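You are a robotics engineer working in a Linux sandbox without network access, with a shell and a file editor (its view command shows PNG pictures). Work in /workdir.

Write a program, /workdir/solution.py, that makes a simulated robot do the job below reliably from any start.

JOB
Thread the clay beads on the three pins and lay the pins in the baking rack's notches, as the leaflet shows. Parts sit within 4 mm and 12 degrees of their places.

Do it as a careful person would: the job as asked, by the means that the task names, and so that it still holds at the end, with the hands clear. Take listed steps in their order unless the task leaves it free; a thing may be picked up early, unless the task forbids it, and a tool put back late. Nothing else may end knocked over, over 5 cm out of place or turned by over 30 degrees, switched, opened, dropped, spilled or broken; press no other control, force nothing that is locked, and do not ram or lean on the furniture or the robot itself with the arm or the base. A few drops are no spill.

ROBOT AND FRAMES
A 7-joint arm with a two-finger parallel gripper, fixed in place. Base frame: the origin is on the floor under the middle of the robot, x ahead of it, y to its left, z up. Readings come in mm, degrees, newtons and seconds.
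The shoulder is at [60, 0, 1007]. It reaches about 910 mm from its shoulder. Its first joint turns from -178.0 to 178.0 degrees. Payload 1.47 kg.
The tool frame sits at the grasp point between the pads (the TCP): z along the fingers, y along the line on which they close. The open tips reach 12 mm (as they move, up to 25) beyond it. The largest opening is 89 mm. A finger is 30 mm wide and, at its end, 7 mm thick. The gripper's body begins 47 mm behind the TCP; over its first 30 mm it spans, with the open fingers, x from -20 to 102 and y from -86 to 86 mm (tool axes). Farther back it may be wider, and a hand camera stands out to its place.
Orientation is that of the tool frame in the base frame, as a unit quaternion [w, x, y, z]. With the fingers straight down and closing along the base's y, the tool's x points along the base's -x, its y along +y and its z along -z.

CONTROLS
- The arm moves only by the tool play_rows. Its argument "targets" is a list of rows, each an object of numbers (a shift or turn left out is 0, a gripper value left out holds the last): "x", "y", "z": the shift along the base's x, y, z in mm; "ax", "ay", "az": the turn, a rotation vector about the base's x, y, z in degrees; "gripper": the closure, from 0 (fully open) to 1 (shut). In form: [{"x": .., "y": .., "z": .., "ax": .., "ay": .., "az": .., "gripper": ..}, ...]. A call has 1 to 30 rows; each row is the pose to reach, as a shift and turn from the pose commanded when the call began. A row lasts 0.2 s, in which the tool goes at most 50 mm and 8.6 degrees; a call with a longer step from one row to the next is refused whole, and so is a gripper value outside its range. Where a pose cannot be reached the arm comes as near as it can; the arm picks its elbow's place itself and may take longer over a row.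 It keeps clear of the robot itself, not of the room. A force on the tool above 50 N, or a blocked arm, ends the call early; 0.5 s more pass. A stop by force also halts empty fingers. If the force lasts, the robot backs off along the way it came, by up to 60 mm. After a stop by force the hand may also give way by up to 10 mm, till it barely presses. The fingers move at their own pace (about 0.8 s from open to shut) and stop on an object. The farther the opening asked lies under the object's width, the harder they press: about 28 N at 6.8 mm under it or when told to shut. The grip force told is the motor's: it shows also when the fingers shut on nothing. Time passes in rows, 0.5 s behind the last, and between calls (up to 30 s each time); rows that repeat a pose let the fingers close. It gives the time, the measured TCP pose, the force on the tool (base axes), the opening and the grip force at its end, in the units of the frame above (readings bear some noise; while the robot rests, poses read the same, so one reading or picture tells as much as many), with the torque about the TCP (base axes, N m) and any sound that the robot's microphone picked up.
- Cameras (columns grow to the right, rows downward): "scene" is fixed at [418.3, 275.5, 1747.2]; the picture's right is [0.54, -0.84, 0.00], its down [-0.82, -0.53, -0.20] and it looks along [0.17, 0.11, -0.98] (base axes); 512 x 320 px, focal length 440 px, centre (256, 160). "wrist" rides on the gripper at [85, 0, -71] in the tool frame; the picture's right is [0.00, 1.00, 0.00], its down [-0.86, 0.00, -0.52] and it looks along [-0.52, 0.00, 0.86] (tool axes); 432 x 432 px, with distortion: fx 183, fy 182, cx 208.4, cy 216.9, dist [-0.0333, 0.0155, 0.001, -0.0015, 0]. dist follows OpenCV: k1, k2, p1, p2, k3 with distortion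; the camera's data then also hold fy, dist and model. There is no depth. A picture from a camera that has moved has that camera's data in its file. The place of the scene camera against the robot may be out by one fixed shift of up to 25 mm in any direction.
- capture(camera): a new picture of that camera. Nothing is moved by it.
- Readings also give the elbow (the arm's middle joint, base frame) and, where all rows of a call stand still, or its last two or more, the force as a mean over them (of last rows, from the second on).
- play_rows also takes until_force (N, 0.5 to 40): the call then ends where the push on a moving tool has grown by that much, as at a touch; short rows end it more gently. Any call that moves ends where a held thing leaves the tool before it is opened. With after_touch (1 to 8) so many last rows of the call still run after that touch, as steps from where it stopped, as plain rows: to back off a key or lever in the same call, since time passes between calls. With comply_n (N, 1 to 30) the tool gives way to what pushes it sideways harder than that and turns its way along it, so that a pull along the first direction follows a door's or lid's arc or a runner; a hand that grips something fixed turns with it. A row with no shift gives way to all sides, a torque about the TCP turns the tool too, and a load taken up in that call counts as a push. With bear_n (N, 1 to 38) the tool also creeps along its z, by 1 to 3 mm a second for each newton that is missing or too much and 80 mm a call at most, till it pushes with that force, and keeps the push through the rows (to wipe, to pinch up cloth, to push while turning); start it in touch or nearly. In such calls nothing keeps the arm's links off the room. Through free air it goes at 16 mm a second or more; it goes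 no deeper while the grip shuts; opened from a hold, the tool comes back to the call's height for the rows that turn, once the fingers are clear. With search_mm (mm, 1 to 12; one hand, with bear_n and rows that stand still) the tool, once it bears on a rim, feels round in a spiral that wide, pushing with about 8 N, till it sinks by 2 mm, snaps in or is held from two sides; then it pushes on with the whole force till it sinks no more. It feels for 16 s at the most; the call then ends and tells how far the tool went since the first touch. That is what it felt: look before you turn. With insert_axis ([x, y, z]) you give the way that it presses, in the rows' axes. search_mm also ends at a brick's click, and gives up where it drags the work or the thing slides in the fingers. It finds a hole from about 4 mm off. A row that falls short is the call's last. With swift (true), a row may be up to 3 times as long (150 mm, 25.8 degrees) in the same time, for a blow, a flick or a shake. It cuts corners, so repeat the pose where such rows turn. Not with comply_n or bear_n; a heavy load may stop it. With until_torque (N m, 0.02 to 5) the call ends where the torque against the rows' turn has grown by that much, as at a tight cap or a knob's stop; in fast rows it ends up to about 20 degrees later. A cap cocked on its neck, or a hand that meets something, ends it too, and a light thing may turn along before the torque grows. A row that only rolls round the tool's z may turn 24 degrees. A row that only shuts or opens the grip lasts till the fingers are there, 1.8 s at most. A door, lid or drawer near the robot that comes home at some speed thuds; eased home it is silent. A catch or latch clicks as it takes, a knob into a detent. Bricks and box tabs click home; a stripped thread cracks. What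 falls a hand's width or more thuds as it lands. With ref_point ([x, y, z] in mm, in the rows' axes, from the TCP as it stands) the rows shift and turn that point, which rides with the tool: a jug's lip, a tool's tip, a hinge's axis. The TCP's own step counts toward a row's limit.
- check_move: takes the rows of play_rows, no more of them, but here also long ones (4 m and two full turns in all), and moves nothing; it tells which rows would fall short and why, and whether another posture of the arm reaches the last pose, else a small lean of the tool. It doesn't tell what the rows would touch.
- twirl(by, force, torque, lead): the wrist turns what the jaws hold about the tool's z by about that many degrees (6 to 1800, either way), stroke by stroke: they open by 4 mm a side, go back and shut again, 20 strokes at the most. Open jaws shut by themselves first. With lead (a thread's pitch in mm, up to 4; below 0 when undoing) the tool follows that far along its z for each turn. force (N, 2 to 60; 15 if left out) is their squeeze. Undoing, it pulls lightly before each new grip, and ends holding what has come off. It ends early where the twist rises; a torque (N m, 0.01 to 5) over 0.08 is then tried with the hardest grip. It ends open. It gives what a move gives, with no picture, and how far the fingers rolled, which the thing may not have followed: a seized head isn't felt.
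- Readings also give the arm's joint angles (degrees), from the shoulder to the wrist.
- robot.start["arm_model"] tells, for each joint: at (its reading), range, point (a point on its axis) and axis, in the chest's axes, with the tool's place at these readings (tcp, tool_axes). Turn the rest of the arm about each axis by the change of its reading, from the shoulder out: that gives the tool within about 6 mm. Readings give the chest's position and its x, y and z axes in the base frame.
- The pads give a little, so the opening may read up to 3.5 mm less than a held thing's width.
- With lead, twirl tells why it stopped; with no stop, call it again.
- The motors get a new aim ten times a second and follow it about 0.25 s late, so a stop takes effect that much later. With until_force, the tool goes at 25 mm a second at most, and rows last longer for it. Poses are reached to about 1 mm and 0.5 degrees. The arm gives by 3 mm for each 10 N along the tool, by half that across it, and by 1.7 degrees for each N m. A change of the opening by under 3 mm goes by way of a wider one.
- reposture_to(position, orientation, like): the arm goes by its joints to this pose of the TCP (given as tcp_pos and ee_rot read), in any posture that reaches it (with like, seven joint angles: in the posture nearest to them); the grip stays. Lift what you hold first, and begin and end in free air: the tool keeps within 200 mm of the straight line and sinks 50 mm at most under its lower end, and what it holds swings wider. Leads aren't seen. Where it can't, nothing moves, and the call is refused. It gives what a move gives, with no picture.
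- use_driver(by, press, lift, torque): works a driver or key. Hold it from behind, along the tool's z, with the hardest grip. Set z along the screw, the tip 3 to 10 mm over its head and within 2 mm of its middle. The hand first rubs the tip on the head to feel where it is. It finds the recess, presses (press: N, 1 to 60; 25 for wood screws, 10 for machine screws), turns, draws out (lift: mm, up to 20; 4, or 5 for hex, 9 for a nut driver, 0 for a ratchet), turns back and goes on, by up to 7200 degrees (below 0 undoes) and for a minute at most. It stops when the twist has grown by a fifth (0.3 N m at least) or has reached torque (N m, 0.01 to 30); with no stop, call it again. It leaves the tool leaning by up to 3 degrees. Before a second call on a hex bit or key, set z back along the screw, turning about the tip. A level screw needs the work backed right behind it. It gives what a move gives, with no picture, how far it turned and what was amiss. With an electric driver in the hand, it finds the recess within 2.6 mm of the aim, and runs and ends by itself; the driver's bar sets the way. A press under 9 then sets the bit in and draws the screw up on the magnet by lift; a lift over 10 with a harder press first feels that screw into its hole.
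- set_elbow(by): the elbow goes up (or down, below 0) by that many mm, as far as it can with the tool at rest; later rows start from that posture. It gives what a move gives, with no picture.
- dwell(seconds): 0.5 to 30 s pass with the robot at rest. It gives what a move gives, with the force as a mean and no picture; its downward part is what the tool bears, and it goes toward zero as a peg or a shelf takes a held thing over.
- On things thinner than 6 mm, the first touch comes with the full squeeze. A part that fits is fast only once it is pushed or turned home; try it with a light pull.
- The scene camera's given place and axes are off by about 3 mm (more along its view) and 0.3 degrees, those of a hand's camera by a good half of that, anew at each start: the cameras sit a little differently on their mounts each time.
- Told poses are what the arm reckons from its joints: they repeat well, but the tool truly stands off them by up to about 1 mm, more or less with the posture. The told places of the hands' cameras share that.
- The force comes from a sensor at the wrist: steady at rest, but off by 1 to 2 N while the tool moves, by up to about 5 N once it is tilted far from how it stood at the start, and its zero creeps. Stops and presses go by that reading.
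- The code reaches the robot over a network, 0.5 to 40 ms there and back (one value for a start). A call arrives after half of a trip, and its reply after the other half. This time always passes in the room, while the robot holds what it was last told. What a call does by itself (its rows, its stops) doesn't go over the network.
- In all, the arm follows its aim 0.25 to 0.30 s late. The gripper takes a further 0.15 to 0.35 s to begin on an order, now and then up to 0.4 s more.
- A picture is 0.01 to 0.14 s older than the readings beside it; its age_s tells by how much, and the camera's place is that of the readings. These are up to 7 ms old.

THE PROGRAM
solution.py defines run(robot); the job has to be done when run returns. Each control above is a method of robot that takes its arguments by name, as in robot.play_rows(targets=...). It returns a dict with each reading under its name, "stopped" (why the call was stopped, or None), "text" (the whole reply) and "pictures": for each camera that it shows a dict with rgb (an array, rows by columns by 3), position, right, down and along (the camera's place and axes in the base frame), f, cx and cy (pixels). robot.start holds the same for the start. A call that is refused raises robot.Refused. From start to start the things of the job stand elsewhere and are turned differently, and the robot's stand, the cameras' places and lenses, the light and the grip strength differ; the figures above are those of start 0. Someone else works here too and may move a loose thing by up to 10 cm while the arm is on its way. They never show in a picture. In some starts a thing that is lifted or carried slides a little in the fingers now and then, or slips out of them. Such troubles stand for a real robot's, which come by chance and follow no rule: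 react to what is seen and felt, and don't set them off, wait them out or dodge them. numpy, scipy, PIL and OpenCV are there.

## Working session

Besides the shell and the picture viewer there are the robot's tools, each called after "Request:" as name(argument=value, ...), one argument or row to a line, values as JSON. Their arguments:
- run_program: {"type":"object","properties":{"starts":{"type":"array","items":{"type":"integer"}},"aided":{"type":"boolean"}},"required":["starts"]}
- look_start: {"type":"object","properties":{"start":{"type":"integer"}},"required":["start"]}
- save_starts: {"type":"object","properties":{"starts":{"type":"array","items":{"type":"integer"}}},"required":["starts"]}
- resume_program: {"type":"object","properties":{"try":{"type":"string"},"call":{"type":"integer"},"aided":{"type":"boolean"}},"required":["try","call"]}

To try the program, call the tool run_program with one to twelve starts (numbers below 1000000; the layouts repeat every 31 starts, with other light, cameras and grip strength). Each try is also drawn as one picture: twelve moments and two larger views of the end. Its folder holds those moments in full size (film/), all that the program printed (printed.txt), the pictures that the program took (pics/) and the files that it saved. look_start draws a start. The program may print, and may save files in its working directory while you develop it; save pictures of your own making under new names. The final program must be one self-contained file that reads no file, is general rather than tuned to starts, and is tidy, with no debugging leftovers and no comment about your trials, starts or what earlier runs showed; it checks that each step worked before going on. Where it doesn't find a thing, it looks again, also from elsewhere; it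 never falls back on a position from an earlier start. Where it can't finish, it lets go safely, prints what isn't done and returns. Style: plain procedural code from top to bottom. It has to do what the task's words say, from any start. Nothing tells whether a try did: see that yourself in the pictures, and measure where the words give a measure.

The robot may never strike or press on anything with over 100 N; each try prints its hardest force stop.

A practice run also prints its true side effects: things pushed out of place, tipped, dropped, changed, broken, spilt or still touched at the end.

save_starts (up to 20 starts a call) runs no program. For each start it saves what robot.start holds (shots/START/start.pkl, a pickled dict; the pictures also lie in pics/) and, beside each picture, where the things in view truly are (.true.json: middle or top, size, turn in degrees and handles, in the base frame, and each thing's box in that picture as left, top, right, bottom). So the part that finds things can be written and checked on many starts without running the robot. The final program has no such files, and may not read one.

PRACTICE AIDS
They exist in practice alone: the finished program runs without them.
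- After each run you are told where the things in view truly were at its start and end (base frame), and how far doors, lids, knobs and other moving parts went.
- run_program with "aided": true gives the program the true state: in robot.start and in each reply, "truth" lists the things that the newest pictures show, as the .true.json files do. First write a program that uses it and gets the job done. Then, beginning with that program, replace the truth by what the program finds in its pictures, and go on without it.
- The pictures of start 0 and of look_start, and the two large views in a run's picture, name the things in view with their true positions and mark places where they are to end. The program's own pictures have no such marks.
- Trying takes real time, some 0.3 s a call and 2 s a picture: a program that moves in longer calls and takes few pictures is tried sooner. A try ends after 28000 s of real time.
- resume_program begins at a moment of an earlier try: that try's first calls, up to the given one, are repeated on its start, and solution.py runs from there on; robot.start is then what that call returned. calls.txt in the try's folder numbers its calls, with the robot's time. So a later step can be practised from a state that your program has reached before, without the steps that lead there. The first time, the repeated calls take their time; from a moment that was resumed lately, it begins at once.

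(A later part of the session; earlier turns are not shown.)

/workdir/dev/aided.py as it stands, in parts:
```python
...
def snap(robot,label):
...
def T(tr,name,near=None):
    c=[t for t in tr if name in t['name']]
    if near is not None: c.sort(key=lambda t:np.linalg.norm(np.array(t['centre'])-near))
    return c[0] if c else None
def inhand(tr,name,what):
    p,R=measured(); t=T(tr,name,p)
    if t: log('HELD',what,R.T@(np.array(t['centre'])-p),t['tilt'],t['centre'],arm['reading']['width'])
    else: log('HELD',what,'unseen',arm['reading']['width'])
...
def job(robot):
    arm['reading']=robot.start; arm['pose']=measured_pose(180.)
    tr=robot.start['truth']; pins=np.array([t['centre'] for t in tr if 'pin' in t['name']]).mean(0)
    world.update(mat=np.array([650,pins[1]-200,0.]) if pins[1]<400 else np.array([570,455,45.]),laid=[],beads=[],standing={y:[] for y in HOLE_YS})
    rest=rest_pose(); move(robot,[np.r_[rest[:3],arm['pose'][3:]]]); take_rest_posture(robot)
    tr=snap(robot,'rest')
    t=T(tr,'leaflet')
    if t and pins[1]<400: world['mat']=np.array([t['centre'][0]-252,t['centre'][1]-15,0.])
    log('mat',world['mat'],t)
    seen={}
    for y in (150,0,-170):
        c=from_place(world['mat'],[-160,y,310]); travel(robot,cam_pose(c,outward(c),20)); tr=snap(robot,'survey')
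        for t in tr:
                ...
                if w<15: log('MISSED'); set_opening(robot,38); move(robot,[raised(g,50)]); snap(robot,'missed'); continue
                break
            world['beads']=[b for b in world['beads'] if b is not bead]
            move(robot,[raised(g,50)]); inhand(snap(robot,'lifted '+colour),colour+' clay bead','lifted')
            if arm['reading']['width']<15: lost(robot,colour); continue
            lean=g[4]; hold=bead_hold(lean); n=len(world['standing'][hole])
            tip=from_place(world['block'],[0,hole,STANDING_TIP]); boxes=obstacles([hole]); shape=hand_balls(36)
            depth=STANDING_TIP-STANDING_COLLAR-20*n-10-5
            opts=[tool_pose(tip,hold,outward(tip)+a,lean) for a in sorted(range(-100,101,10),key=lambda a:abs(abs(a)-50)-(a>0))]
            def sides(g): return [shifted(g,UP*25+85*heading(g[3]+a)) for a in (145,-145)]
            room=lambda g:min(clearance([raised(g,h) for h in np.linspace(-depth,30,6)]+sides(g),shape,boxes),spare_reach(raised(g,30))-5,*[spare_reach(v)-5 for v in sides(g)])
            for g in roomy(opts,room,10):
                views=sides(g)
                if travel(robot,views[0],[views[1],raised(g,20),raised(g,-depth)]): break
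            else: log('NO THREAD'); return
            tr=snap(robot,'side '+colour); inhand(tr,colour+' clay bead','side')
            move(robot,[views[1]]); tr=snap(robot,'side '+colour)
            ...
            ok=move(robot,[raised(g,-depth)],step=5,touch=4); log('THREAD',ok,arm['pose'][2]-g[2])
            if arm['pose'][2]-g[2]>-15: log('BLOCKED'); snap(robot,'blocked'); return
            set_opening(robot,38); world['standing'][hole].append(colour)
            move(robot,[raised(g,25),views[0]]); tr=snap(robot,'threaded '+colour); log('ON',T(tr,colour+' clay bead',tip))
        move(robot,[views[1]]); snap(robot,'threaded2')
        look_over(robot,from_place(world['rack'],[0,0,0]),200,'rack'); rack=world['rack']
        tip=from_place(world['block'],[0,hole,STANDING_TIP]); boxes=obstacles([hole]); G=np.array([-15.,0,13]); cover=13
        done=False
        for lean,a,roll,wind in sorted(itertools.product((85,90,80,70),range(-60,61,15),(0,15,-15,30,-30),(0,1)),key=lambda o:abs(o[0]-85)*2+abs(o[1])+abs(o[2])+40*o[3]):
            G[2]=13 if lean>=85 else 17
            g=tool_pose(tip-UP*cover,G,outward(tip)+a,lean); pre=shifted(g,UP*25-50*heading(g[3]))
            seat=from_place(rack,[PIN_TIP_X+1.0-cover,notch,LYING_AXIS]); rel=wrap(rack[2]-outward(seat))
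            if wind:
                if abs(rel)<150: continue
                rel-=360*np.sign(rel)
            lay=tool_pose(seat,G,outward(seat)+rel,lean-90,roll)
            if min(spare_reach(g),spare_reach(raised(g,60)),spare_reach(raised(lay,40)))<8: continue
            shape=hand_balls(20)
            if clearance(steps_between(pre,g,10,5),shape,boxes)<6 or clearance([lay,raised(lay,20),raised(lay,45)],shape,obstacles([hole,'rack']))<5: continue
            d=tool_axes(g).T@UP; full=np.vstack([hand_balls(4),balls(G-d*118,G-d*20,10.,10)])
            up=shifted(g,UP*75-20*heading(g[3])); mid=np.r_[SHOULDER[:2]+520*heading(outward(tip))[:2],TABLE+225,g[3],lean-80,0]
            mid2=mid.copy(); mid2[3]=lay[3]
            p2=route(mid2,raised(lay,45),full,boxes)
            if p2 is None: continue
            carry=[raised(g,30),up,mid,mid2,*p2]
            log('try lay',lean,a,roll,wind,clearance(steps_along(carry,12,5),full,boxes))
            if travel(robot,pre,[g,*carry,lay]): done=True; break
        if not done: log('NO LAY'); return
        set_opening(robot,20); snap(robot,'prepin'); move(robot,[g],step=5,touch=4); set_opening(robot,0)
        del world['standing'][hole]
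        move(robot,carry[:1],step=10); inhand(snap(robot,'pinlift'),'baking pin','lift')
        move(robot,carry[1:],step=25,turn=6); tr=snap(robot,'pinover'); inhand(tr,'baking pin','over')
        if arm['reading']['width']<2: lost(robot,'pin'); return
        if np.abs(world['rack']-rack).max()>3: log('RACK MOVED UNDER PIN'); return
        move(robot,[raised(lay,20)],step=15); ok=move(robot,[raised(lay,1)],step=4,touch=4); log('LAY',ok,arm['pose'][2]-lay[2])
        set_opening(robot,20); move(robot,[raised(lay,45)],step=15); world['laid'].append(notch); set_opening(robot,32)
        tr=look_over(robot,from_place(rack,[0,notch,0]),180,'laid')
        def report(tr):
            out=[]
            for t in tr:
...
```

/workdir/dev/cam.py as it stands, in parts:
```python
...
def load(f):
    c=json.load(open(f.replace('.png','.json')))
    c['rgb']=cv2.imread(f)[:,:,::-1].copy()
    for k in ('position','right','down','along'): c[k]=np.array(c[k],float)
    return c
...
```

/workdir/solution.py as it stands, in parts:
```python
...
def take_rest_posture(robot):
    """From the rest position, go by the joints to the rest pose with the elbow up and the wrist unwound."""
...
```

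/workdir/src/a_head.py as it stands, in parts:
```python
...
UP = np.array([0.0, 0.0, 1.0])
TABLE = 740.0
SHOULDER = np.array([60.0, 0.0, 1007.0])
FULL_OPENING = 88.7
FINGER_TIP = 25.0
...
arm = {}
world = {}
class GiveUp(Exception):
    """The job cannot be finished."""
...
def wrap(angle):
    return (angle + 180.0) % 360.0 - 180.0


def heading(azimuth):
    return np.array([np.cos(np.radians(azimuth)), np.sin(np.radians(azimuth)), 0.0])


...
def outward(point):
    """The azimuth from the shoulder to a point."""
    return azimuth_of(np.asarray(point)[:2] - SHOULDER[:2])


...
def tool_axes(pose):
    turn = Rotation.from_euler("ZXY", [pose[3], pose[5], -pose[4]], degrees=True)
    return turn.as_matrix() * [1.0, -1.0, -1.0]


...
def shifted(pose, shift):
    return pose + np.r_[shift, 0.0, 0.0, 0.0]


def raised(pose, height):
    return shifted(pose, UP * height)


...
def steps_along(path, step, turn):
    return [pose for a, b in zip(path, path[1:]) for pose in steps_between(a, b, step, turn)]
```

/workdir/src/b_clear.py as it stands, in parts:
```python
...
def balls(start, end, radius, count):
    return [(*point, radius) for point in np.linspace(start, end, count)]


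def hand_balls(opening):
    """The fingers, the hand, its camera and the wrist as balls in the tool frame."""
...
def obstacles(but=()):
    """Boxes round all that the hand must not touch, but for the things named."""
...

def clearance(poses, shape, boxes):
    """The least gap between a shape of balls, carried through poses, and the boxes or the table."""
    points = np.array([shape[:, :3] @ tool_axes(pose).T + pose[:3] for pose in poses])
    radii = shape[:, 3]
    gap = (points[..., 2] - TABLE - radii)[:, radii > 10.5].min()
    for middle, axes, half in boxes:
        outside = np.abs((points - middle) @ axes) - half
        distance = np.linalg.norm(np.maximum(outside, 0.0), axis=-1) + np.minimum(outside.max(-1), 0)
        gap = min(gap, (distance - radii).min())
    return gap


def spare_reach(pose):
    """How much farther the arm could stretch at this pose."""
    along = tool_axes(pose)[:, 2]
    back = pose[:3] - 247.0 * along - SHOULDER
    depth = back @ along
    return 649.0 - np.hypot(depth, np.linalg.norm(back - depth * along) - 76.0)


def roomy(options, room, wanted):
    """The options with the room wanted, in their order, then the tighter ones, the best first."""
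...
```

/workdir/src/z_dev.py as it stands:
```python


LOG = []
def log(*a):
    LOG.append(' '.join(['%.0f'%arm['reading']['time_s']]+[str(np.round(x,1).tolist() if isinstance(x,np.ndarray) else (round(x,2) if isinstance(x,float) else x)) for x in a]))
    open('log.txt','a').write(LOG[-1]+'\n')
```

View /workdir/runs/009_start6/film.png

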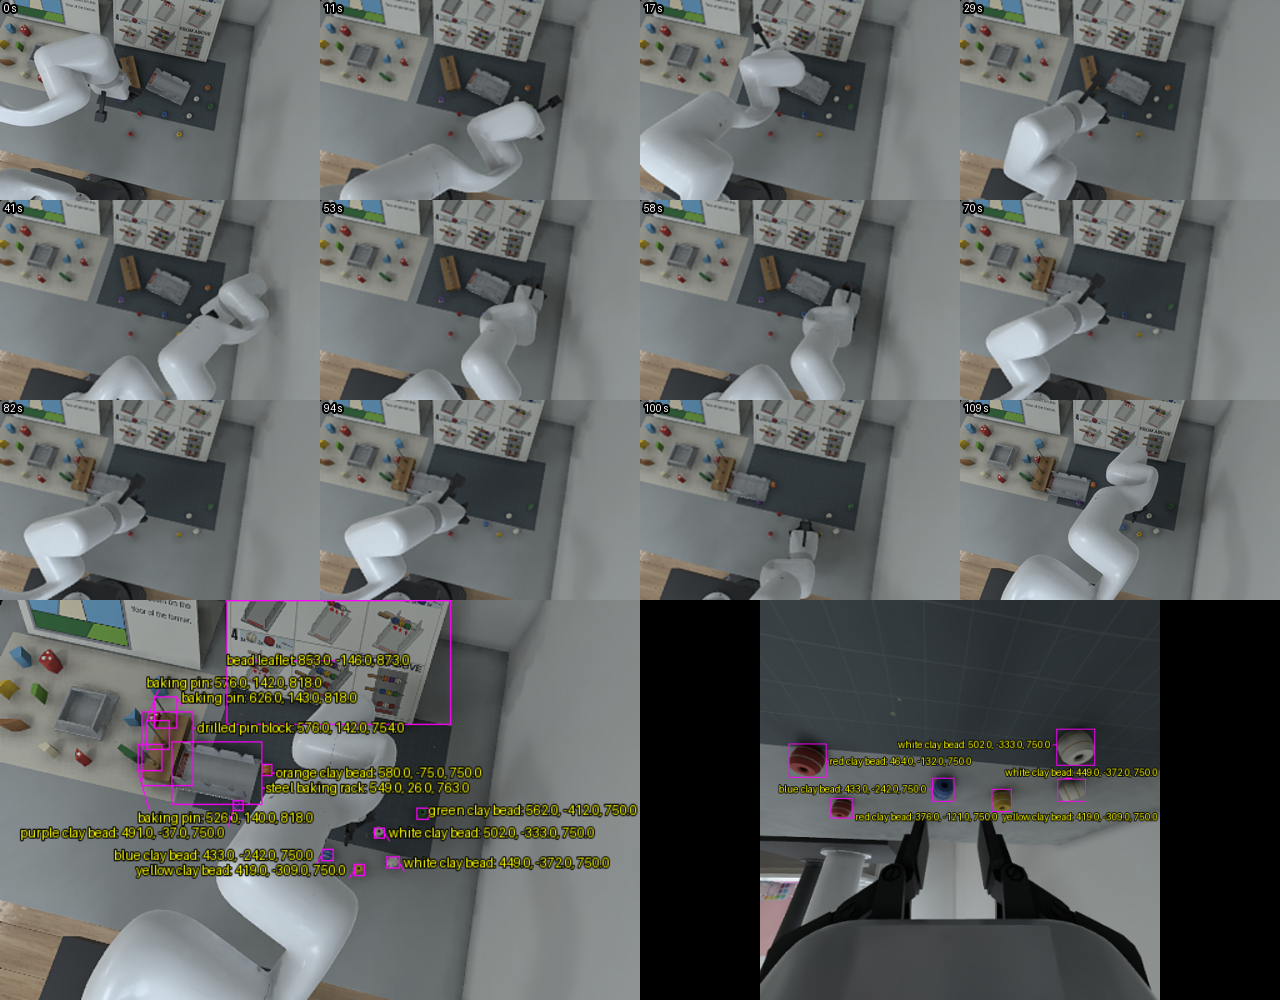

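```bash
cd /workdir
python - <<'E'
s=open('/workdir/src/b_clear.py').read()
a=s.index("def clearance("); b=s.index("def spare_reach(")
s=s[:a]+'''def gaps(positions, axes, shape, boxes):
    """For each place of the tool, the least gap between a shape of balls and the boxes or the table."""
    points = np.einsum("kij,bj->kbi", axes, shape[:, :3]) + positions[:, None]
    radii = shape[:, 3]
    gap = (points[..., 2] - TABLE - radii)[:, radii > 10.5].min(1)
    for middle, box_axes, half in boxes:
        outside = np.abs((points - middle) @ box_axes) - half
        distance = np.linalg.norm(np.maximum(outside, 0.0), axis=-1) + np.minimum(outside.max(-1), 0)
        gap = np.minimum(gap, (distance - radii).min(1))
    return gap


def clearance(poses, shape, boxes):
    axes = np.array([tool_axes(pose) for pose in poses])
    return gaps(np.array(poses)[:, :3], axes, shape, boxes).min()


'''+s[b:]
open('/workdir/src/b_clear.py','w').write(s)
E
cat > src/c_move.py <<'E'


# ---------------------------------------------------------------- the arm's joints

def forward(postures):
    """The tool's positions and axes for rows of joint angles."""
    model = arm["model"]
    count = len(postures)
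    positions = np.tile(model["tcp"], (count, 1))
    turns = Rotation.from_matrix(np.tile(model["tool_axes"].T, (count, 1, 1)))
    for k in reversed(range(7)):
        change = np.outer(postures[:, k] - model["at"][k], model["axis"][k])
        turn = Rotation.from_rotvec(change, degrees=True)
        positions = turn.apply(positions - model["point"][k]) + model["point"][k]
        turns = turn * turns
    return positions + arm["reading"]["chest position"], turns


def solve_posture(pose, joints):
    """Joint angles near these that reach a pose with the elbow up, and how awkward they are."""
    low, high = arm["model"]["range"].T + [[14.0], [-14.0]]
    wanted = Rotation.from_matrix(tool_axes(pose)).inv()
    for _ in range(40):
        postures = joints + np.vstack([np.zeros(7), 0.01 * np.eye(7)])
        positions, turns = forward(postures)
        errors = np.hstack([positions - pose[:3], 5.0 * (turns * wanted).as_rotvec(degrees=True),
                            postures * [0.002, 0.0, 0.02, 0.0, 0.002, 0.0, 0.002],
                            0.3 * (postures - np.clip(postures, low, high))])
        slope = (errors[1:] - errors[0]).T / 0.01
        step = np.linalg.solve(slope.T @ slope + 1e-4 * np.eye(7), -slope.T @ errors[0])
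        if np.abs(step).max() < 0.1:
            break
        joints = joints + step * min(1.0, 20.0 / np.abs(step).max())
    reached = np.linalg.norm(errors[0, :6]) < 1.0 and np.abs(errors[0, 13:]).max() < 1.5
    return joints, np.linalg.norm(errors[0, 6:]) if reached and abs(joints[2]) < 60.0 else np.inf


def posture_for(pose, near):
    """The handiest posture for a pose, for an arm that comes from the posture near, or None."""
    out = outward(pose)
    roll = wrap(out - pose[3])
    seeds = [near] + [np.array([out, 20.0, 0.0, 110.0, twist, bend, np.clip(last, -160.0, 160.0)])
                      for twist, bend, last in ((0.0, 40.0, roll), (0.0, -30.0, roll),
                                                (-70.0 * np.sign(roll), 40.0, roll * 2.0),
                                                (0.0, 40.0, roll - 360.0 * np.sign(roll)))]
    solved = [solve_posture(pose, seed) for seed in seeds]
    costs = [awkward + 0.001 * np.abs(joints - near).max() for joints, awkward in solved]
    return solved[np.argmin(costs)][0] if np.isfinite(min(costs)) else None


def swept(start, goal):
    """The tool's positions and axes while the joints go evenly from one posture to another."""
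    positions, turns = forward(np.linspace(start, goal, 3 + int(np.abs(goal - start).sum() / 6.0)))
    return positions, turns.as_matrix()


# ---------------------------------------------------------------- moving

def measured():
    """The tool's position and axes as last read."""
    w, x, y, z = arm["reading"]["ee_rot"]
    return np.array(arm["reading"]["tcp_pos"]), Rotation.from_quat([x, y, z, w]).as_matrix()


def measured_pose(near_azimuth):
    position, axes = measured()
    turn = Rotation.from_matrix(axes * [1.0, -1.0, -1.0])
    azimuth, roll, lean = turn.as_euler("ZXY", degrees=True)
    return np.r_[position, near_azimuth + wrap(azimuth - near_azimuth), -lean, roll]


def arrived(robot, pose):
    """After a call that was to end at a pose: let the arm settle, and tell whether it is there."""
    stopped = arm["reading"]["stopped"]
    if not stopped and np.linalg.norm(measured()[0] - pose[:3]) > 1.5:
        log("settle", measured_pose(pose[3]) - pose)  # DEV
        arm["reading"] = robot.dwell(seconds=1.0)
    miss = measured_pose(pose[3]) - pose
    there = not stopped and np.linalg.norm(miss[:3]) < 5.0 and np.abs(miss[3:]).max() < 3.0
    arm["pose"] = pose + (0.25 if there else 1.0) * miss
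    log("at" if there else "SHORT", pose, miss, np.round(arm["reading"]["joint angles"]), arm["reading"]["contact_force"], arm["reading"]["width"], str(stopped or "")[:60])  # DEV
    return there


def rows_for(poses):
    """Rows that take the tool from the commanded pose through these poses."""
    start = arm["pose"]
    rows = []
    for pose in poses:
        turn = Rotation.from_matrix(tool_axes(pose) @ tool_axes(start).T).as_rotvec(degrees=True)
        rows.append(dict(zip(("x", "y", "z", "ax", "ay", "az"),
                             map(float, np.r_[pose[:3] - start[:3], turn]))))
    return rows


def move(robot, path, step=25.0, touch=None):
    """Go in straight lines through the poses of a path. Tells whether the tool got to the end."""
    poses = steps_along([arm["pose"], *path], step, 6.0)
    guard = {} if touch is None else {"until_force": touch}
    for first in range(0, len(poses), 30):
        part = poses[first:first + 30]
        arm["reading"] = robot.play_rows(targets=rows_for(part), **guard)
        if not arrived(robot, part[-1]):
            return False
    return True


def set_opening(robot, opening):
    """Move the fingers, and tell the opening at which they came to rest."""
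    closure = float(np.clip(1.0 - opening / FULL_OPENING, 0.0, 1.0))
    arm["reading"] = robot.play_rows(targets=[{"gripper": closure}])
    log("grip", opening, arm["reading"]["width"], arm["reading"]["gripper_force"], arm["reading"]["contact_force"])  # DEV
    return arm["reading"]["width"]


def route(start, joints, goal, shape, boxes):
    """Clear legs (pose, posture) from a start to a goal: direct if that can be, else over the top."""
    def over(pose, height):
        via = raised(pose, max(0.0, height - pose[2]))
        while spare_reach(via) < 30.0 and np.linalg.norm(via[:2] - SHOULDER[:2]) > 350.0:
            via = shifted(via, -10.0 * heading(outward(via)))
        return via

    def plans():
        yield [(goal, last)]
        for height in TABLE + np.array([110.0, 170.0, 230.0, 290.0, 350.0]):
            up, down = over(start, height), over(goal, height)
            up, down = (up, solve_posture(up, joints)), (down, solve_posture(down, last))
            for vias in ([down], [up], [up, down]):
                if all(np.isfinite(awkward) for _, (_, awkward) in vias):
                    yield [(via, posture) for via, (posture, _) in vias] + [(goal, last)]

    def room(legs):
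        postures = [joints] + [posture for _, posture in legs]
        sweeps = [swept(a, b) for a, b in zip(postures, postures[1:])]
        for positions, _ in sweeps:
            line = np.linspace(positions[0], positions[-1], 50)
            off = np.linalg.norm(positions[:, None] - line, axis=-1).min(1).max()
            if off > 170.0 or positions[:, 2].min() < line[:, 2].min() - 40.0:
                return -1.0
        positions, axes = (np.concatenate(parts) for parts in zip(*sweeps))
        gap = gaps(positions, axes, shape, boxes)
        gap = np.minimum(gap, positions[:, 2] - FINGER_TIP - TABLE)
        needed = np.full(len(gap), WIDE_BERTH)
        for end in (0, -1):
            away = np.linalg.norm(positions - positions[end], axis=1)
            needed = np.minimum(needed, gap[end] - 3.0 + 0.1 * away)
        return (gap - needed).min() + WIDE_BERTH / 2.0

    last = posture_for(goal, joints)
    return None if last is None else next(roomy(plans(), room, WIDE_BERTH / 2.0), None)


def travel(robot, goal, then=(), load=()):
    """Take the hand by its joints to a pose from which it can go on through the poses in then.

    load holds balls for what it carries. Tells whether the hand is there.
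    """
    shape = np.vstack([hand_balls(arm["reading"]["width"]), *load])
    joints = np.array(arm["reading"]["joint angles"])
    legs = route(arm["pose"], joints, goal, shape, obstacles())
    if legs is None or any(np.isinf(solve_posture(pose, legs[-1][1])[1]) for pose in then):
        log("no route", goal, legs is None)  # DEV
        return False
    for pose, posture in legs:
        x, y, z, w = Rotation.from_matrix(tool_axes(pose)).as_quat()
        log("leg", np.round(posture))  # DEV
        try:
            arm["reading"] = robot.reposture_to(position=pose[:3].tolist(), like=posture.tolist(),
                                                orientation=[float(v) for v in (w, x, y, z)])
        except robot.Refused:
            log("REFUSED", pose)  # DEV
            return False
        if not arrived(robot, pose):
            return False
    return True


def rest_pose():
    """A pose in free air from which the hand camera sees the whole mat."""
    azimuth = outward(world["mat"])
    return np.r_[SHOULDER[:2] + 470.0 * heading(azimuth)[:2], TABLE + 320.0, azimuth, 15.0, 0.0]


def read_start(robot):
    arm["reading"] = robot.start
    arm["pose"] = measured_pose(180.0)
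    arm["model"] = {key: np.array(robot.start["arm_model"][key], float)
                    for key in ("at", "range", "point", "axis", "tcp", "tool_axes")}


def leave_start(robot):
    """Go to the rest position without turning, so as to be clear of the wall, then to the rest pose."""
    move(robot, [np.r_[rest_pose()[:3], arm["pose"][3:]]], step=40.0)
    arm["reading"] = robot.set_elbow(by=300.0)
    arrived(robot, arm["pose"])
    if not travel(robot, rest_pose()):
        raise GiveUp("the arm finds no way to the mat")
E
sed -i 's/^CAMERA_ON_TOOL = .*/&\nWIDE_BERTH = 22.0/' src/a_head.py
python - <<'E'
s=open('/workdir/dev/aided.py').read()
s=s.replace("arm['reading']=robot.start; arm['pose']=measured_pose(180.)","read_start(robot)")
s=s.replace("rest=rest_pose(); move(robot,[np.r_[rest[:3],arm['pose'][3:]]]); take_rest_posture(robot)","leave_start(robot)")
s=s.replace("abs(abs(a)-50)-(a>0)","abs(abs(a)-35)+15*(a>0)")
a=s.index("            d=tool_axes(g).T@UP; full"); b=s.index("        if not done:")
s=s[:a]+'''            d=tool_axes(g).T@UP; load=[balls(G-d*118,G-d*20,10.,10)]; full=np.vstack([hand_balls(4),*load])
            up=shifted(g,UP*75-10*heading(g[3])); mid=np.r_[SHOULDER[:2]+520*heading(outward(tip))[:2],TABLE+225,g[3],lean-80,0]
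            q=posture_for(up,np.array(arm['reading']['joint angles']))
            if q is None: continue
            r1=route(up,q,mid,full,boxes)
            if r1 is None: continue
            r2=route(mid,r1[-1][1],raised(lay,45),full,boxes)
            if r2 is None or np.isinf(solve_posture(lay,r2[-1][1])[1]): continue
            log('try lay',lean,a,roll,wind,len(r1),len(r2))
            if travel(robot,pre,[g,up]): done=True; break
'''+s[b:]
s=s.replace("move(robot,carry[:1],step=10);","move(robot,[raised(g,30),up],step=12);")
s=s.replace("move(robot,carry[1:],step=25,turn=6);","assert travel(robot,mid,load=load); inhand(snap(robot,'pinmid'),'baking pin','mid'); assert travel(robot,raised(lay,45),[lay],load=load);")
s=s.replace("(0,15,-15,30,-30),(0,1))","(0,15,-15,30,-30),(0,))")
open('/workdir/dev/aided.py','w').write(s)
E
cat src/a_head.py src/b_clear.py src/c_move.py src/z_dev.py dev/aided.py > solution.py
cat > dev/t8.py <<'E'
import sys,pickle,time; sys.path.insert(0,'/workdir')
from solution import *
class R: start=pickle.load(open('shots/6/start.pkl','rb'))
read_start(R); print(R.start.keys())
np.set_printoptions(precision=1,suppress=True)
q=np.array(R.start['joint angles']); print(forward(q[None])[0],R.start['tcp_pos'])
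near=np.array([-22,-10,0,130,0,40,0.])
for pose in ([428,-156,1060,-23,15,0],[634,-381,820,-34,45,0],[574,-78,922,-43,45,0],[574,-78,922,42,45,0],[568,-71,889,-8,85,0],[539,-256,830,-193,-5,0],[539,-256,830,-208,-5,0],[539,-256,830,-208,-5,20],[568,-347,817,-4,60,0],[783,-240,830,-20,45,0],[376,-121,770,-20,45,0],[376,-121,770,70,45,0]):
    t=time.time(); print(pose,posture_for(np.array(pose,float),near),'%.2f'%(time.time()-t))
E
python dev/t8.py
```

```text
dict_keys(['stopped', 'text', 'time_s', 'tcp_pos', 'ee_rot', 'contact_force', 'wrist_torque', 'width', 'gripper_force', 'joint angles', 'elbow', 'chest position', 'chest axes', 'pictures', 'arm_model'])
[[455.6 -83.1 999.7]] [455.6, -83.0, 999.8]
[428, -156, 1060, -23, 15, 0] [-22.7 -27.5  -0.2 132.3  -0.1  60.2   0.1] 0.01
[634, -381, 820, -34, 45, 0] [-33.   39.1  -0.2 111.6   1.9 -15.7  -1.2] 0.02
[574, -78, 922, -43, 45, 0] [ -3.7  -0.2   0.  135.6 -76.6  27.4 105.1] 0.02
[574, -78, 922, 42, 45, 0] [ -20.1    4.    -0.1  129.6   65.5   43.4 -111.1] 0.02
[568, -71, 889, -8, 85, 0] None 0.03
[539, -256, 830, -193, -5, 0] [-23.9  20.8  -4.9 115.2   4.8  39.2 161. ] 0.01
[539, -256, 830, -208, -5, 0] [ 11.4  27.5 -42.4 114.3  27.1  42.8 161.3] 0.01
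[539, -256, 830, -208, -5, 20] [ -21.9   22.6    0.1  112.9  -29.4   45.3 -153.7] 0.01
[568, -347, 817, -4, 60, 0] [-53.9  46.1  -0.3 113.3 -62.7 -48.7  21.3] 0.02
[783, -240, 830, -20, 45, 0] [-15.6  48.3  -2.9  91.6   3.1  -4.8   0.2] 0.04
[376, -121, 770, -20, 45, 0] None 0.03
[376, -121, 770, 70, 45, 0] [ -51.1   42.7   -1.3  116.5 -134.5  -58.8   20. ] 0.02
```

```bash
cd /workdir && sed -i 's/\[\[14.0\], \[-14.0\]\]/[[8.0], [-8.0]]/; s/np.abs(errors\[0, 13:\]).max() < 1.5/np.abs(errors[0, 13:]).max() < 0.9/' src/c_move.py && cat src/a_head.py src/b_clear.py src/c_move.py src/z_dev.py dev/aided.py > solution.py && python dev/t8.py | tail -12
```

```text
[428, -156, 1060, -23, 15, 0] [-22.7 -27.5  -0.2 132.3  -0.1  60.2   0.1] 0.01
[634, -381, 820, -34, 45, 0] [-33.   39.1  -0.2 111.6   1.9 -15.7  -1.2] 0.02
[574, -78, 922, -43, 45, 0] [ -3.7  -0.2   0.  135.6 -76.6  27.4 105.1] 0.02
[574, -78, 922, 42, 45, 0] [ -20.1    4.    -0.1  129.6   65.5   43.4 -111.1] 0.02
[568, -71, 889, -8, 85, 0] [ 50.2  74.3 -59.8 148.   13.3 -87.7  61. ] 0.03
[539, -256, 830, -193, -5, 0] [-27.6  20.8  -1.  115.2   2.7  39.2 162.5] 0.01
[539, -256, 830, -208, -5, 0] [  0.6  23.8 -30.5 114.9  18.3  40.6 167.3] 0.01
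[539, -256, 830, -208, -5, 20] [ -21.9   22.6    0.1  112.9  -29.4   45.3 -153.7] 0.01
[568, -347, 817, -4, 60, 0] [-53.9  46.1  -0.3 113.3 -62.7 -48.7  21.3] 0.02
[783, -240, 830, -20, 45, 0] [-15.6  48.3  -2.9  91.6   3.1  -4.8   0.2] 0.04
[376, -121, 770, -20, 45, 0] [-17.9  31.1  -4.3 175.9  -2.8 -72.    1.3] 0.03
[376, -121, 770, 70, 45, 0] [ -51.1   42.7   -1.3  116.5 -134.5  -58.8   20. ] 0.02
```

Request:
run_program(
  starts=[0,6,13],
  aided=true,
)

```text
start 0: the program crashed; ended at 3 s after 2 calls; force stops 0; side effects: none; picture: runs/010_start0/film.png
truly, at the start (base frame, mm): steel baking rack middle [431.0, 343.0, 763.0], turned -163.0 degrees; baking pin middle [384.0, 568.0, 818.0], turned -66.0 degrees; red clay bead middle [581.0, 268.0, 750.0], turned -149.0 degrees; white clay bead middle [698.0, 221.0, 750.0], turned 45.0 degrees; red clay bead middle [619.0, 455.0, 750.0], turned -33.0 degrees; baking pin middle [430.0, 588.0, 818.0], turned -66.0 degrees; blue clay bead middle [635.0, 396.0, 750.0], turned 122.0 degrees; yellow clay bead middle [586.0, 191.0, 750.0], turned 166.0 degrees; green clay bead middle [569.0, 449.0, 750.0], turned -55.0 degrees; baking pin middle [476.0, 608.0, 818.0], turned -66.0 degrees; orange clay bead middle [701.0, 168.0, 750.0], turned -60.0 degrees; purple clay bead middle [733.0, 201.0, 750.0], turned 62.0 degrees; white clay bead middle [523.0, 432.0, 750.0], turned 93.0 degrees
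truly, at the end (base frame, mm): steel baking rack middle [431.0, 343.0, 763.0], turned -163.0 degrees; baking pin middle [384.0, 568.0, 818.0], turned -66.0 degrees; red clay bead middle [581.0, 268.0, 750.0], turned -149.0 degrees; white clay bead middle [698.0, 221.0, 750.0], turned 45.0 degrees; red clay bead middle [619.0, 455.0, 750.0], turned -33.0 degrees; baking pin middle [430.0, 588.0, 818.0], turned -66.0 degrees; blue clay bead middle [635.0, 396.0, 750.0], turned 122.0 degrees; yellow clay bead middle [586.0, 191.0, 750.0], turned 166.0 degrees; green clay bead middle [569.0, 449.0, 750.0], turned -55.0 degrees; baking pin middle [476.0, 608.0, 818.0], turned -66.0 degrees; orange clay bead middle [701.0, 168.0, 750.0], turned -60.0 degrees; purple clay bead middle [733.0, 201.0, 750.0], turned 62.0 degrees; white clay bead middle [523.0, 432.0, 750.0], turned 93.0 degrees; drilled pin block middle [430.0, 588.0, 754.0], turned -66.0 degrees
Traceback (most recent call last):
  File "solution.py", line 458, in run
    try: job(robot)
         ~~~^^^^^^^
  File "solution.py", line 464, in job
    leave_start(robot)
    ~~~~~~~~~~~^^^^^^^
  File "solution.py", line 403, in leave_start
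    raise GiveUp("the arm finds no way to the mat")
<run_path>.GiveUp: the arm finds no way to the mat

start 6: the program crashed; ended at 105 s after 94 calls; force stops 0; side effects: bead pin is still touched; picture: runs/010_start6/film.png
truly, at the start (base frame, mm): steel baking rack middle [608.0, -221.0, 763.0], turned 167.0 degrees; baking pin middle [579.0, -73.0, 818.0], turned -63.0 degrees; red clay bead middle [464.0, -132.0, 750.0], turned 34.0 degrees; white clay bead middle [580.0, -348.0, 750.0], turned -153.0 degrees; red clay bead middle [376.0, -121.0, 750.0], turned -92.0 degrees; baking pin middle [624.0, -50.0, 818.0], turned -63.0 degrees; blue clay bead middle [485.0, -233.0, 750.0], turned 92.0 degrees; yellow clay bead middle [419.0, -309.0, 750.0], turned 94.0 degrees; green clay bead middle [562.0, -412.0, 750.0], turned -140.0 degrees; baking pin middle [668.0, -28.0, 818.0], turned -63.0 degrees; orange clay bead middle [640.0, -385.0, 750.0], turned 150.0 degrees; purple clay bead middle [505.0, -45.0, 750.0], turned -18.0 degrees; white clay bead middle [502.0, -333.0, 750.0], turned -40.0 degrees; drilled pin block middle [624.0, -50.0, 754.0], turned -63.0 degrees; medium red clay log middle [625.0, 158.0, 760.0], turned 40.0 degrees; dark green clay log middle [541.0, 209.0, 760.0], turned -110.0 degrees
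truly, at the end (base frame, mm): steel baking rack middle [608.0, -221.0, 763.0], turned 167.0 degrees; baking pin middle [570.0, -68.0, 1020.0], turned -63.0 degrees; red clay bead middle [464.0, -132.0, 750.0], turned 34.0 degrees; white clay bead middle [570.0, -68.0, 1051.0], turned 169.0 degrees; red clay bead middle [376.0, -121.0, 750.0], turned -92.0 degrees; baking pin middle [624.0, -50.0, 818.0], turned -63.0 degrees; blue clay bead middle [485.0, -233.0, 750.0], turned 92.0 degrees; yellow clay bead middle [419.0, -309.0, 750.0], turned 94.0 degrees; green clay bead middle [562.0, -412.0, 750.0], turned -140.0 degrees; baking pin middle [668.0, -28.0, 818.0], turned -63.0 degrees; orange clay bead middle [570.0, -69.0, 1011.0], turned 132.0 degrees; purple clay bead middle [570.0, -68.0, 1031.0], turned -18.0 degrees; white clay bead middle [502.0, -333.0, 750.0], turned -40.0 degrees; drilled pin block middle [624.0, -50.0, 754.0], turned -63.0 degrees; bead leaflet middle [853.0, -146.0, 873.0], turned -89.0 degrees; dark green clay log middle [541.0, 209.0, 760.0], turned -110.0 degrees
Traceback (most recent call last):
  File "solution.py", line 458, in run
    try: job(robot)
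         ~~~^^^^^^^
  File "solution.py", line 555, in job
    assert travel(robot,mid,load=load); inhand(snap(robot,'pinmid'),'baking pin','mid'); assert travel(robot,raised(lay,45),[lay],load=load); tr=snap(robot,'pinover'); inhand(tr,'baking pin','over')
           ~~~~~~^^^^^^^^^^^^^^^^^^^^^
AssertionError

start 13: the program ran to its end; ended at 382 s after 318 calls; force stops 0; side effects: none; picture: runs/010_start13/film.png
truly, at the start (base frame, mm): steel baking rack middle [622.0, -185.0, 763.0], turned -90.0 degrees; baking pin middle [591.0, -40.0, 818.0], turned -78.0 degrees; red clay bead middle [572.0, -275.0, 750.0], turned 120.0 degrees; white clay bead middle [426.0, -413.0, 750.0], turned 87.0 degrees; red clay bead middle [700.0, -508.0, 750.0], turned 55.0 degrees; baking pin middle [640.0, -30.0, 818.0], turned -78.0 degrees; blue clay bead middle [470.0, -157.0, 750.0], turned -120.0 degrees; yellow clay bead middle [523.0, -90.0, 750.0], turned 30.0 degrees; green clay bead middle [574.0, -109.0, 750.0], turned -168.0 degrees; baking pin middle [689.0, -20.0, 818.0], turned -78.0 degrees; orange clay bead middle [631.0, -358.0, 750.0], turned 174.0 degrees; purple clay bead middle [566.0, -359.0, 750.0], turned -30.0 degrees; white clay bead middle [508.0, -412.0, 750.0], turned 33.0 degrees
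truly, at the end (base frame, mm): steel baking rack middle [622.0, -185.0, 763.0], turned -90.0 degrees; baking pin middle [672.0, -174.0, 774.0], turned -180.0 degrees; red clay bead middle [572.0, -165.0, 773.0], turned 0.0 degrees; white clay bead middle [672.0, -208.0, 773.0], turned 0.0 degrees; red clay bead middle [572.0, -208.0, 773.0], turned 0.0 degrees; baking pin middle [622.0, -174.0, 774.0], turned 180.0 degrees; blue clay bead middle [622.0, -165.0, 773.0], turned 180.0 degrees; yellow clay bead middle [622.0, -188.0, 773.0], turned 0.0 degrees; green clay bead middle [622.0, -208.0, 773.0], turned 180.0 degrees; baking pin middle [572.0, -174.0, 774.0], turned 180.0 degrees; orange clay bead middle [672.0, -165.0, 773.0], turned 0.0 degrees; purple clay bead middle [672.0, -188.0, 773.0], turned -180.0 degrees; white clay bead middle [572.0, -187.0, 773.0], turned 0.0 degrees; drilled pin block middle [640.0, -30.0, 754.0], turned -78.0 degrees; bead leaflet middle [875.0, -179.0, 873.0], turned -87.0 degrees; medium red clay log middle [625.0, 157.0, 760.0], turned 40.0 degrees
```

```bash
cd /workdir; cat runs/010_start0/log.txt | cut -c1-200; echo; tail -12 runs/010_start6/log.txt | cut -c1-200; echo; sed -n 1,62p runs/010_start13/log.txt | grep -v -E "HELD|grip" | cut -c1-170; grep -E "MOVED|THREAD False|LAY F|NO |LOST|SLID|MISSED|BLOCK|  is|HELD (lift|over|mid) |try lay|SHORT|settle|REFU|no route" runs/010_start13/log.txt | cut -c1-200
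```

```text
2 at [410.7, 312.9, 1060.0, 179.9, -0.1, -0.5] [-0.2, 0.0, 0.6, -0.0, 0.1, 0.2] [104.0, 72.0, -121.0, 98.0, 65.0, 117.0, 175.0] [0.2, -0.5, 0.1] 88.7 
3 at [410.7, 312.9, 1060.2, 179.9, -0.1, -0.4] [-0.2, -0.3, 0.1, 0.1, 0.2, 0.1] [104.0, 72.0, -121.0, 98.0, 65.0, 117.0, 175.0] [0.2, 0.1, -0.1] 88.7 
3 no route [410.7, 312.9, 1060.0, 41.7, 15.0, 0.0] True

94 at [522.7, -48.6, 1090.0, -23.0, 85.0, 0.0] [-0.5, 0.3, -0.7, 0.2, -0.2, 0.0] [43.0, -7.0, -26.0, 158.0, 46.0, -66.0, -23.0] [2.1, -1.9, 0.9] 38.5 
94 leg [31.0, 38.0, -20.0, 155.0, 36.0, -87.0, 17.0]
96 at [522.7, -48.6, 914.1, -23.0, 85.0, 0.0] [-0.3, -0.3, -0.6, 0.1, -0.0, -0.0] [31.0, 38.0, -19.0, 155.0, 36.0, -88.0, 17.0] [2.4, -2.3, 0.7] 38.5 
97 grip 20 20.3 0.1 [2.0, -2.5, 0.8]
100 at [568.7, -68.2, 889.1, -23.0, 85.0, 0.0] [0.3, -0.0, -0.5, 0.1, -0.0, -0.0] [27.0, 46.0, -21.0, 145.0, 32.0, -84.0, 17.0] [1.9, -2.5, 0.9] 20.3 
102 grip 0 3.6 25.2 [1.7, -2.3, 1.0]
104 at [559.5, -64.3, 964.1, -23.0, 85.0, 0.0] [-0.2, -0.0, -0.5, 0.1, -0.0, -0.0] [31.0, 28.0, -24.0, 152.0, 31.0, -78.0, 8.0] [1.9, -2.1, 0.4] 3.6 
104 HELD lift [-69.3, 0.1, 17.8] 0 [570.0, -69.0, 893.0] 3.6
104 leg [11.0, -1.0, 0.0, 152.0, 40.0, -62.0, -18.0]
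105 at [559.5, -64.3, 1090.0, -22.9, 85.0, -0.0] [-0.5, 0.2, 0.3, -0.0, 0.1, 0.1] [13.0, -1.0, -1.0, 152.0, 40.0, -62.0, -18.0] [2.2, -2.2, 0.6] 3.6 
105 leg [-7.0, 6.0, -0.0, 111.0, -2.0, 58.0, 16.0]
105 REFUSED [575.0, -72.1, 965.0, -23.0, 5.0, 0.0]

3 at [497.9, -170.7, 1060.0, 180.0, 0.0, 0.0] [-0.0, 0.4, -0.4, 0.0, 0.2, 0.0] [-50.0, -2.0, 29.0, 104.0, 1.0, 78.0, 158.0] [0.0, -0.1, 0.0] 88.8 
4 at [497.9, -170.6, 1059.9, 180.0, 0.1, 0.0] [-0.1, 0.4, 0.0, 0.0, -0.1, 0.0] [-50.0, -2.0, 29.0, 104.0, 1.0, 78.0, 158.0] [0.1, 0.3, 0.5] 88.8 
4 leg [-21.0, -14.0, -0.0, 120.0, -0.0, 58.0, 0.0]
8 at [497.9, -170.7, 1060.0, -21.3, 15.0, 0.0] [-0.1, 0.6, 0.1, 0.2, -0.2, 0.1] [-21.0, -14.0, -0.0, 120.0, 0.0, 58.0, 0.0] [0.3, -0.3, 0.8] 88.8 
8 mat [623.0, -194.0, 0.0] {'name': 'bead leaflet', 'centre': [875.0, -179.0, 873.0], 'size': [420.0, 193.0, 265.0], 'yaw': -87.0, 'tilt': 0, 'foot_top_z': [740.0, 1005.0
8 leg [-6.0, -38.0, -0.0, 159.0, -0.0, 39.0, -0.0]
9 at [407.7, -38.0, 954.2, -6.2, 20.0, 0.0] [0.6, 0.6, -0.0, -0.1, -0.1, -0.1] [-6.0, -38.0, 0.0, 159.0, 0.0, 39.0, 0.0] [0.3, 0.3, 1.1] 88.8 
9 leg [-25.0, -28.0, -0.0, 152.0, -0.0, 35.0, 0.0]
10 at [412.9, -169.9, 954.2, -25.7, 20.0, 0.0] [0.3, 0.1, -0.5, 0.1, 0.1, 0.3] [-25.0, -28.0, -1.0, 152.0, -0.0, 35.0, 0.0] [-0.2, 0.2, 1.1] 88.8 
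10 leg [-42.0, -8.0, -0.0, 135.0, -0.0, 33.0, 0.0]
12 at [421.7, -326.7, 954.2, -42.1, 20.0, 0.0] [0.1, -1.3, 0.2, 0.1, -0.3, 0.3] [-40.0, -8.0, -2.0, 134.0, 0.0, 34.0, -0.0] [-0.8, 0.0, 1.1] 88.8 
12 beads 9
13 leg [-3.0, 5.0, -0.0, 119.0, 0.0, 52.0, -0.0]
15 settle [-0.5, 1.8, 0.4, 0.1, 0.2, -0.3]
16 at [561.6, -25.9, 931.9, -3.0, 5.0, 0.0] [-0.1, -0.1, -0.4, -0.0, 0.2, 0.1] [-3.0, 5.0, 0.0, 119.0, 0.0, 51.0, 0.0] [-0.3, 0.2, 0.5] 38.5 
16 leg [-3.0, 2.0, 0.0, 115.0, 0.0, 58.0, -0.0]
17 at [561.6, -26.0, 970.0, -3.0, 5.0, 0.0] [-0.2, -0.1, -0.2, -0.0, 0.1, 0.1] [-3.0, 2.0, 0.0, 115.0, 0.0, 57.0, 0.0] [-0.4, 0.1, 0.4] 38.5 
17 leg [-32.0, 36.0, -0.0, 117.0, -0.0, -18.0, 0.0]
20 at [625.0, -354.2, 820.3, -32.1, 45.0, 0.0] [0.6, -0.2, 0.3, 0.1, -0.1, 0.0] [-32.0, 36.0, -1.0, 117.0, -1.0, -18.0, 2.0] [-1.0, -0.3, 2.4] 38.5 
20 grasp orange [625.0, -354.2, 770.3, -32.1, 45.0, 0.0] 16.07
21 at [625.0, -354.2, 795.3, -32.1, 45.0, 0.0] [-0.3, 0.0, -0.6, 0.0, -0.2, -0.1] [-32.0, 40.0, -1.0, 116.0, -1.0, -21.0, 2.0] [-0.3, 0.1, 2.1] 38.5 
22 at [625.0, -354.2, 770.3, -32.1, 45.0, 0.0] [0.6, 0.0, 0.2, 0.1, 0.2, 0.1] [-32.0, 44.0, -1.0, 114.0, -1.0, -24.0, 2.0] [-0.8, -0.3, 2.5] 38.5 
25 at [625.0, -354.2, 820.3, -32.1, 45.0, 0.0] [-0.7, 0.0, -0.4, 0.0, 0.0, -0.0] [-32.0, 36.0, -1.0, 117.0, -2.0, -18.0, 2.0] [-0.8, -0.1, 2.1] 20.0 
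25 leg [-32.0, 17.0, -0.0, 116.0, 1.0, 1.0, -1.0]
26 at [624.8, -354.2, 970.0, -32.1, 45.0, -0.0] [-0.1, 0.8, 0.7, 0.0, 0.0, -0.0] [-33.0, 17.0, 0.0, 116.0, -2.0, 1.0, 2.0] [-1.2, -0.1, 2.6] 20.0 
26 leg [17.0, -3.0, 0.0, 130.0, -60.0, 46.0, 103.0]
29 at [570.3, 48.1, 970.0, -44.3, 45.0, 0.0] [0.2, 0.6, 0.4, 0.1, 0.2, -0.2] [11.0, -2.0, 7.0, 130.0, -60.0, 46.0, 103.0] [-0.9, -0.1, 2.1] 20.0 
29 leg [17.0, 1.0, 0.0, 131.0, -65.0, 43.0, 110.0]
30 at [570.3, 48.1, 931.3, -44.3, 45.0, 0.0] [0.3, 0.3, -0.4, 0.2, 0.1, -0.1] [11.0, 2.0, 6.0, 131.0, -65.0, 44.0, 110.0] [-0.8, 0.4, 2.1] 20.0 
32 at [502.2, -21.6, 931.3, -44.3, 45.0, 0.0] [-0.2, 0.4, 0.1, -0.0, 0.1, 0.1] [12.0, -14.0, -4.0, 148.0, -70.0, 37.0, 108.0] [-0.8, -0.1, 2.1] 20.0 
33 at [585.9, -35.1, 922.3, -44.3, 45.0, 0.0] [0.1, -0.2, 0.3, -0.1, 0.1, -0.0] [10.0, 2.0, -6.0, 132.0, -72.0, 33.0, 107.0] [-1.2, 0.1, 2.7] 20.0 
38 at [585.9, -35.1, 834.3, -44.3, 45.0, 0.0] [0.1, -0.6, 0.1, -0.1, 0.1, -0.0] [10.0, 14.0, -7.0, 131.0, -88.0, 30.0, 126.0] [-0.9, 0.0, 2.5] 20.0 
38 THREAD True -71.97
41 at [570.3, 48.1, 931.3, -44.3, 45.0, 0.0] [-0.3, 0.0, -0.4, -0.0, 0.1, 0.1] [16.0, 1.0, 1.0, 131.0, -65.0, 43.0, 110.0] [-0.9, -0.7, 2.4] 38.1 
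41 ON {'name': 'orange clay bead', 'centre': [592.0, -40.0, 809.0], 'size': [21.0, 20.0, 20.0], 'yaw': 164.0, 'tilt': 0, 'foot_top_z': [799.0, 819.0]}
41 leg [17.0, -3.0, 0.0, 130.0, -60.0, 46.0, 103.0]
42 at [570.2, 48.1, 970.0, -44.4, 45.0, 0.0] [-0.2, 0.1, 0.1, -0.0, 0.0, 0.1] [16.0, -3.0, 2.0, 130.0, -60.0, 46.0, 103.0] [-1.4, -0.4, 2.4] 38.1 
42 leg [-35.0, 9.0, -0.0, 129.0, 1.0, -2.0, -1.0]
45 at [560.2, -354.9, 970.0, -35.4, 45.0, 0.0] [0.7, 0.2, -0.2, 0.2, -0.1, -0.1] [-38.0, 9.0, 2.0, 128.0, -2.0, -2.0, 1.0] [-1.1, 0.4, 2.3] 38.1 
45 leg [-35.0, 30.0, -0.0, 129.0, -0.0, -24.0, 0.0]
46 at [560.2, -354.9, 820.3, -35.4, 45.0, 0.0] [-0.1, 0.1, -0.2, -0.0, -0.2, -0.0] [-34.0, 30.0, -1.0, 129.0, -2.0, -24.0, 2.0] [-1.0, -0.2, 2.1] 38.1 
46 grasp purple [560.2, -354.9, 770.3, -35.4, 45.0, 0.0] 28.83
47 at [560.2, -354.9, 795.3, -35.4, 45.0, 0.0] [0.3, -0.9, 0.3, 0.0, -0.1, 0.1] [-34.0, 34.0, -1.0, 128.0, -2.0, -27.0, 2.0] [-0.7, 0.2, 2.1] 38.1 
49 at [560.2, -354.9, 770.3, -35.4, 45.0, 0.0] [0.2, 0.4, 0.2, 0.0, -0.1, 0.1] [-34.0, 38.0, -1.0, 127.0, -1.0, -30.0, 2.0] [-1.2, 0.1, 2.4] 38.1 
51 at [560.2, -354.9, 820.3, -35.4, 45.0, 0.0] [-0.5, 0.3, -0.8, 0.1, 0.1, 0.1] [-34.0, 30.0, -1.0, 130.0, -2.0, -25.0, 2.0] [-0.8, 0.2, 2.6] 20.0 
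51 leg [-35.0, 8.0, -0.0, 129.0, 1.0, -2.0, -1.0]
52 at [560.1, -354.8, 970.0, -35.3, 45.0, 0.0] [-0.1, 0.0, 0.7, 0.1, 0.2, 0.0] [-38.0, 8.0, 2.0, 129.0, -2.0, -2.0, 2.0] [-1.1, 0.7, 1.9] 20.0 
52 leg [17.0, -3.0, 0.0, 130.0, -60.0, 46.0, 103.0]
56 at [570.3, 48.1, 970.0, -44.3, 45.0, 0.0] [0.1, 0.2, 0.1, -0.0, -0.2, -0.0] [8.0, -2.0, 9.0, 130.0, -59.0, 46.0, 102.0] [-0.8, 0.0, 2.0] 20.0 
56 leg [17.0, 1.0, 0.0, 131.0, -65.0, 43.0, 110.0]
57 at [570.3, 48.1, 931.3, -44.3, 45.0, 0.0] [0.2, -0.2, -0.1, -0.0, -0.2, -0.0] [8.0, 1.0, 9.0, 131.0, -65.0, 43.0, 109.0] [-1.0, 0.4, 2.1] 20.0 
58 at [502.2, -21.6, 931.3, -44.3, 45.0, 0.0] [0.0, -0.5, -0.1, -0.0, -0.2, -0.0] [4.0, -14.0, 4.0, 148.0, -68.0, 35.0, 107.0] [-1.2, -0.3, 2.0] 20.0 
60 at [585.9, -35.1, 922.3, -44.3, 45.0, 0.0] [0.1, -0.0, 0.4, -0.1, 0.1, 0.2] [2.0, 2.0, 2.0, 132.0, -72.0, 34.0, 107.0] [-0.9, -0.5, 2.6] 20.0 
15 settle [-0.5, 1.8, 0.4, 0.1, 0.2, -0.3]
78 REFUSED [570.3, 48.1, 970.0, -44.3, 45.0, 0.0]
96 try lay 85 0 0 0 2 1
96 no route [529.6, -35.7, 914.1, -4.3, 85.0, 0.0] True
96 try lay 80 0 0 0 2 1
110 HELD lift [-69.1, -0.5, 26.5] 0 [581.0, -39.0, 893.0] 3.7
115 HELD mid [-68.2, 0.2, 26.3] 80 [510.0, -35.0, 939.0] 3.7
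117 HELD over [-69.3, -0.1, 26.3] 90 [672.0, -173.0, 819.0] 3.7
148 REFUSED [617.1, 57.9, 931.3, -43.0, 45.0, 0.0]
148 REFUSED [602.2, 52.6, 931.3, -33.0, 45.0, 0.0]
148 REFUSED [632.7, 60.6, 931.3, -53.0, 45.0, 0.0]
148 REFUSED [588.4, 44.8, 931.3, -23.0, 45.0, 0.0]
171 REFUSED [617.1, 57.9, 931.3, -43.0, 45.0, 0.0]
171 REFUSED [602.2, 52.6, 931.3, -33.0, 45.0, 0.0]
171 REFUSED [632.7, 60.6, 931.3, -53.0, 45.0, 0.0]
171 REFUSED [588.4, 44.8, 931.3, -23.0, 45.0, 0.0]
171 REFUSED [549.5, -21.4, 931.3, 27.0, 45.0, 0.0]
171 REFUSED [549.4, -37.3, 931.3, 37.0, 45.0, 0.0]
171 REFUSED [648.6, 60.5, 931.3, -63.0, 45.0, 0.0]
194 MISSED
196 MOVED bead missed [574.0, -109.0, 750.0] {'name': 'green clay bead', 'centre': [512.0, -89.0, 750.0], 'size': [21.0, 20.0, 20.0], 'yaw': -173.0, 'tilt': 0, 'foot_top_z': [740.0, 760.0]}
196 no route [505.1, -87.6, 820.3, -11.1, 45.0, 0.0] True
207 REFUSED [617.1, 57.9, 931.3, -43.0, 45.0, 0.0]
207 REFUSED [602.2, 52.6, 931.3, -33.0, 45.0, 0.0]
207 REFUSED [632.7, 60.6, 931.3, -53.0, 45.0, 0.0]
224 try lay 85 0 0 0 2 1
224 no route [578.4, -26.8, 914.1, -3.0, 85.0, 0.0] True
224 try lay 90 0 0 0 2 1
224 no route [577.1, -26.7, 913.0, -3.0, 90.0, 0.0] True
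224 try lay 80 0 0 0 2 1
238 HELD lift [-68.9, 0.5, 26.5] 0 [630.0, -30.0, 893.0] 3.7
242 HELD mid [-69.0, 0.5, 26.9] 80 [510.0, -24.0, 938.0] 3.7
245 HELD over [-68.3, -0.1, 27.2] 90 [622.0, -174.0, 818.0] 3.7
276 REFUSED [664.2, 67.9, 931.3, -41.8, 45.0, 0.0]
276 REFUSED [649.4, 62.2, 970.0, -31.8, 45.0, 0.0]
276 REFUSED [679.8, 70.8, 931.3, -51.8, 45.0, 0.0]
276 REFUSED [635.8, 54.1, 970.0, -21.8, 45.0, 0.0]
315 settle [-1.2, -1.0, -0.6, -0.1, -0.0, 0.0]
340 try lay 85 0 0 0 2 1
353 HELD lift [-69.3, 0.3, 17.8] 0 [678.0, -19.0, 893.0] 3.7
357 HELD mid [-69.9, 0.3, 18.1] 79 [512.0, -14.0, 941.0] 3.7
359 HELD over [-68.9, 0.2, 18.0] 90 [572.0, -174.0, 819.0] 3.7
```

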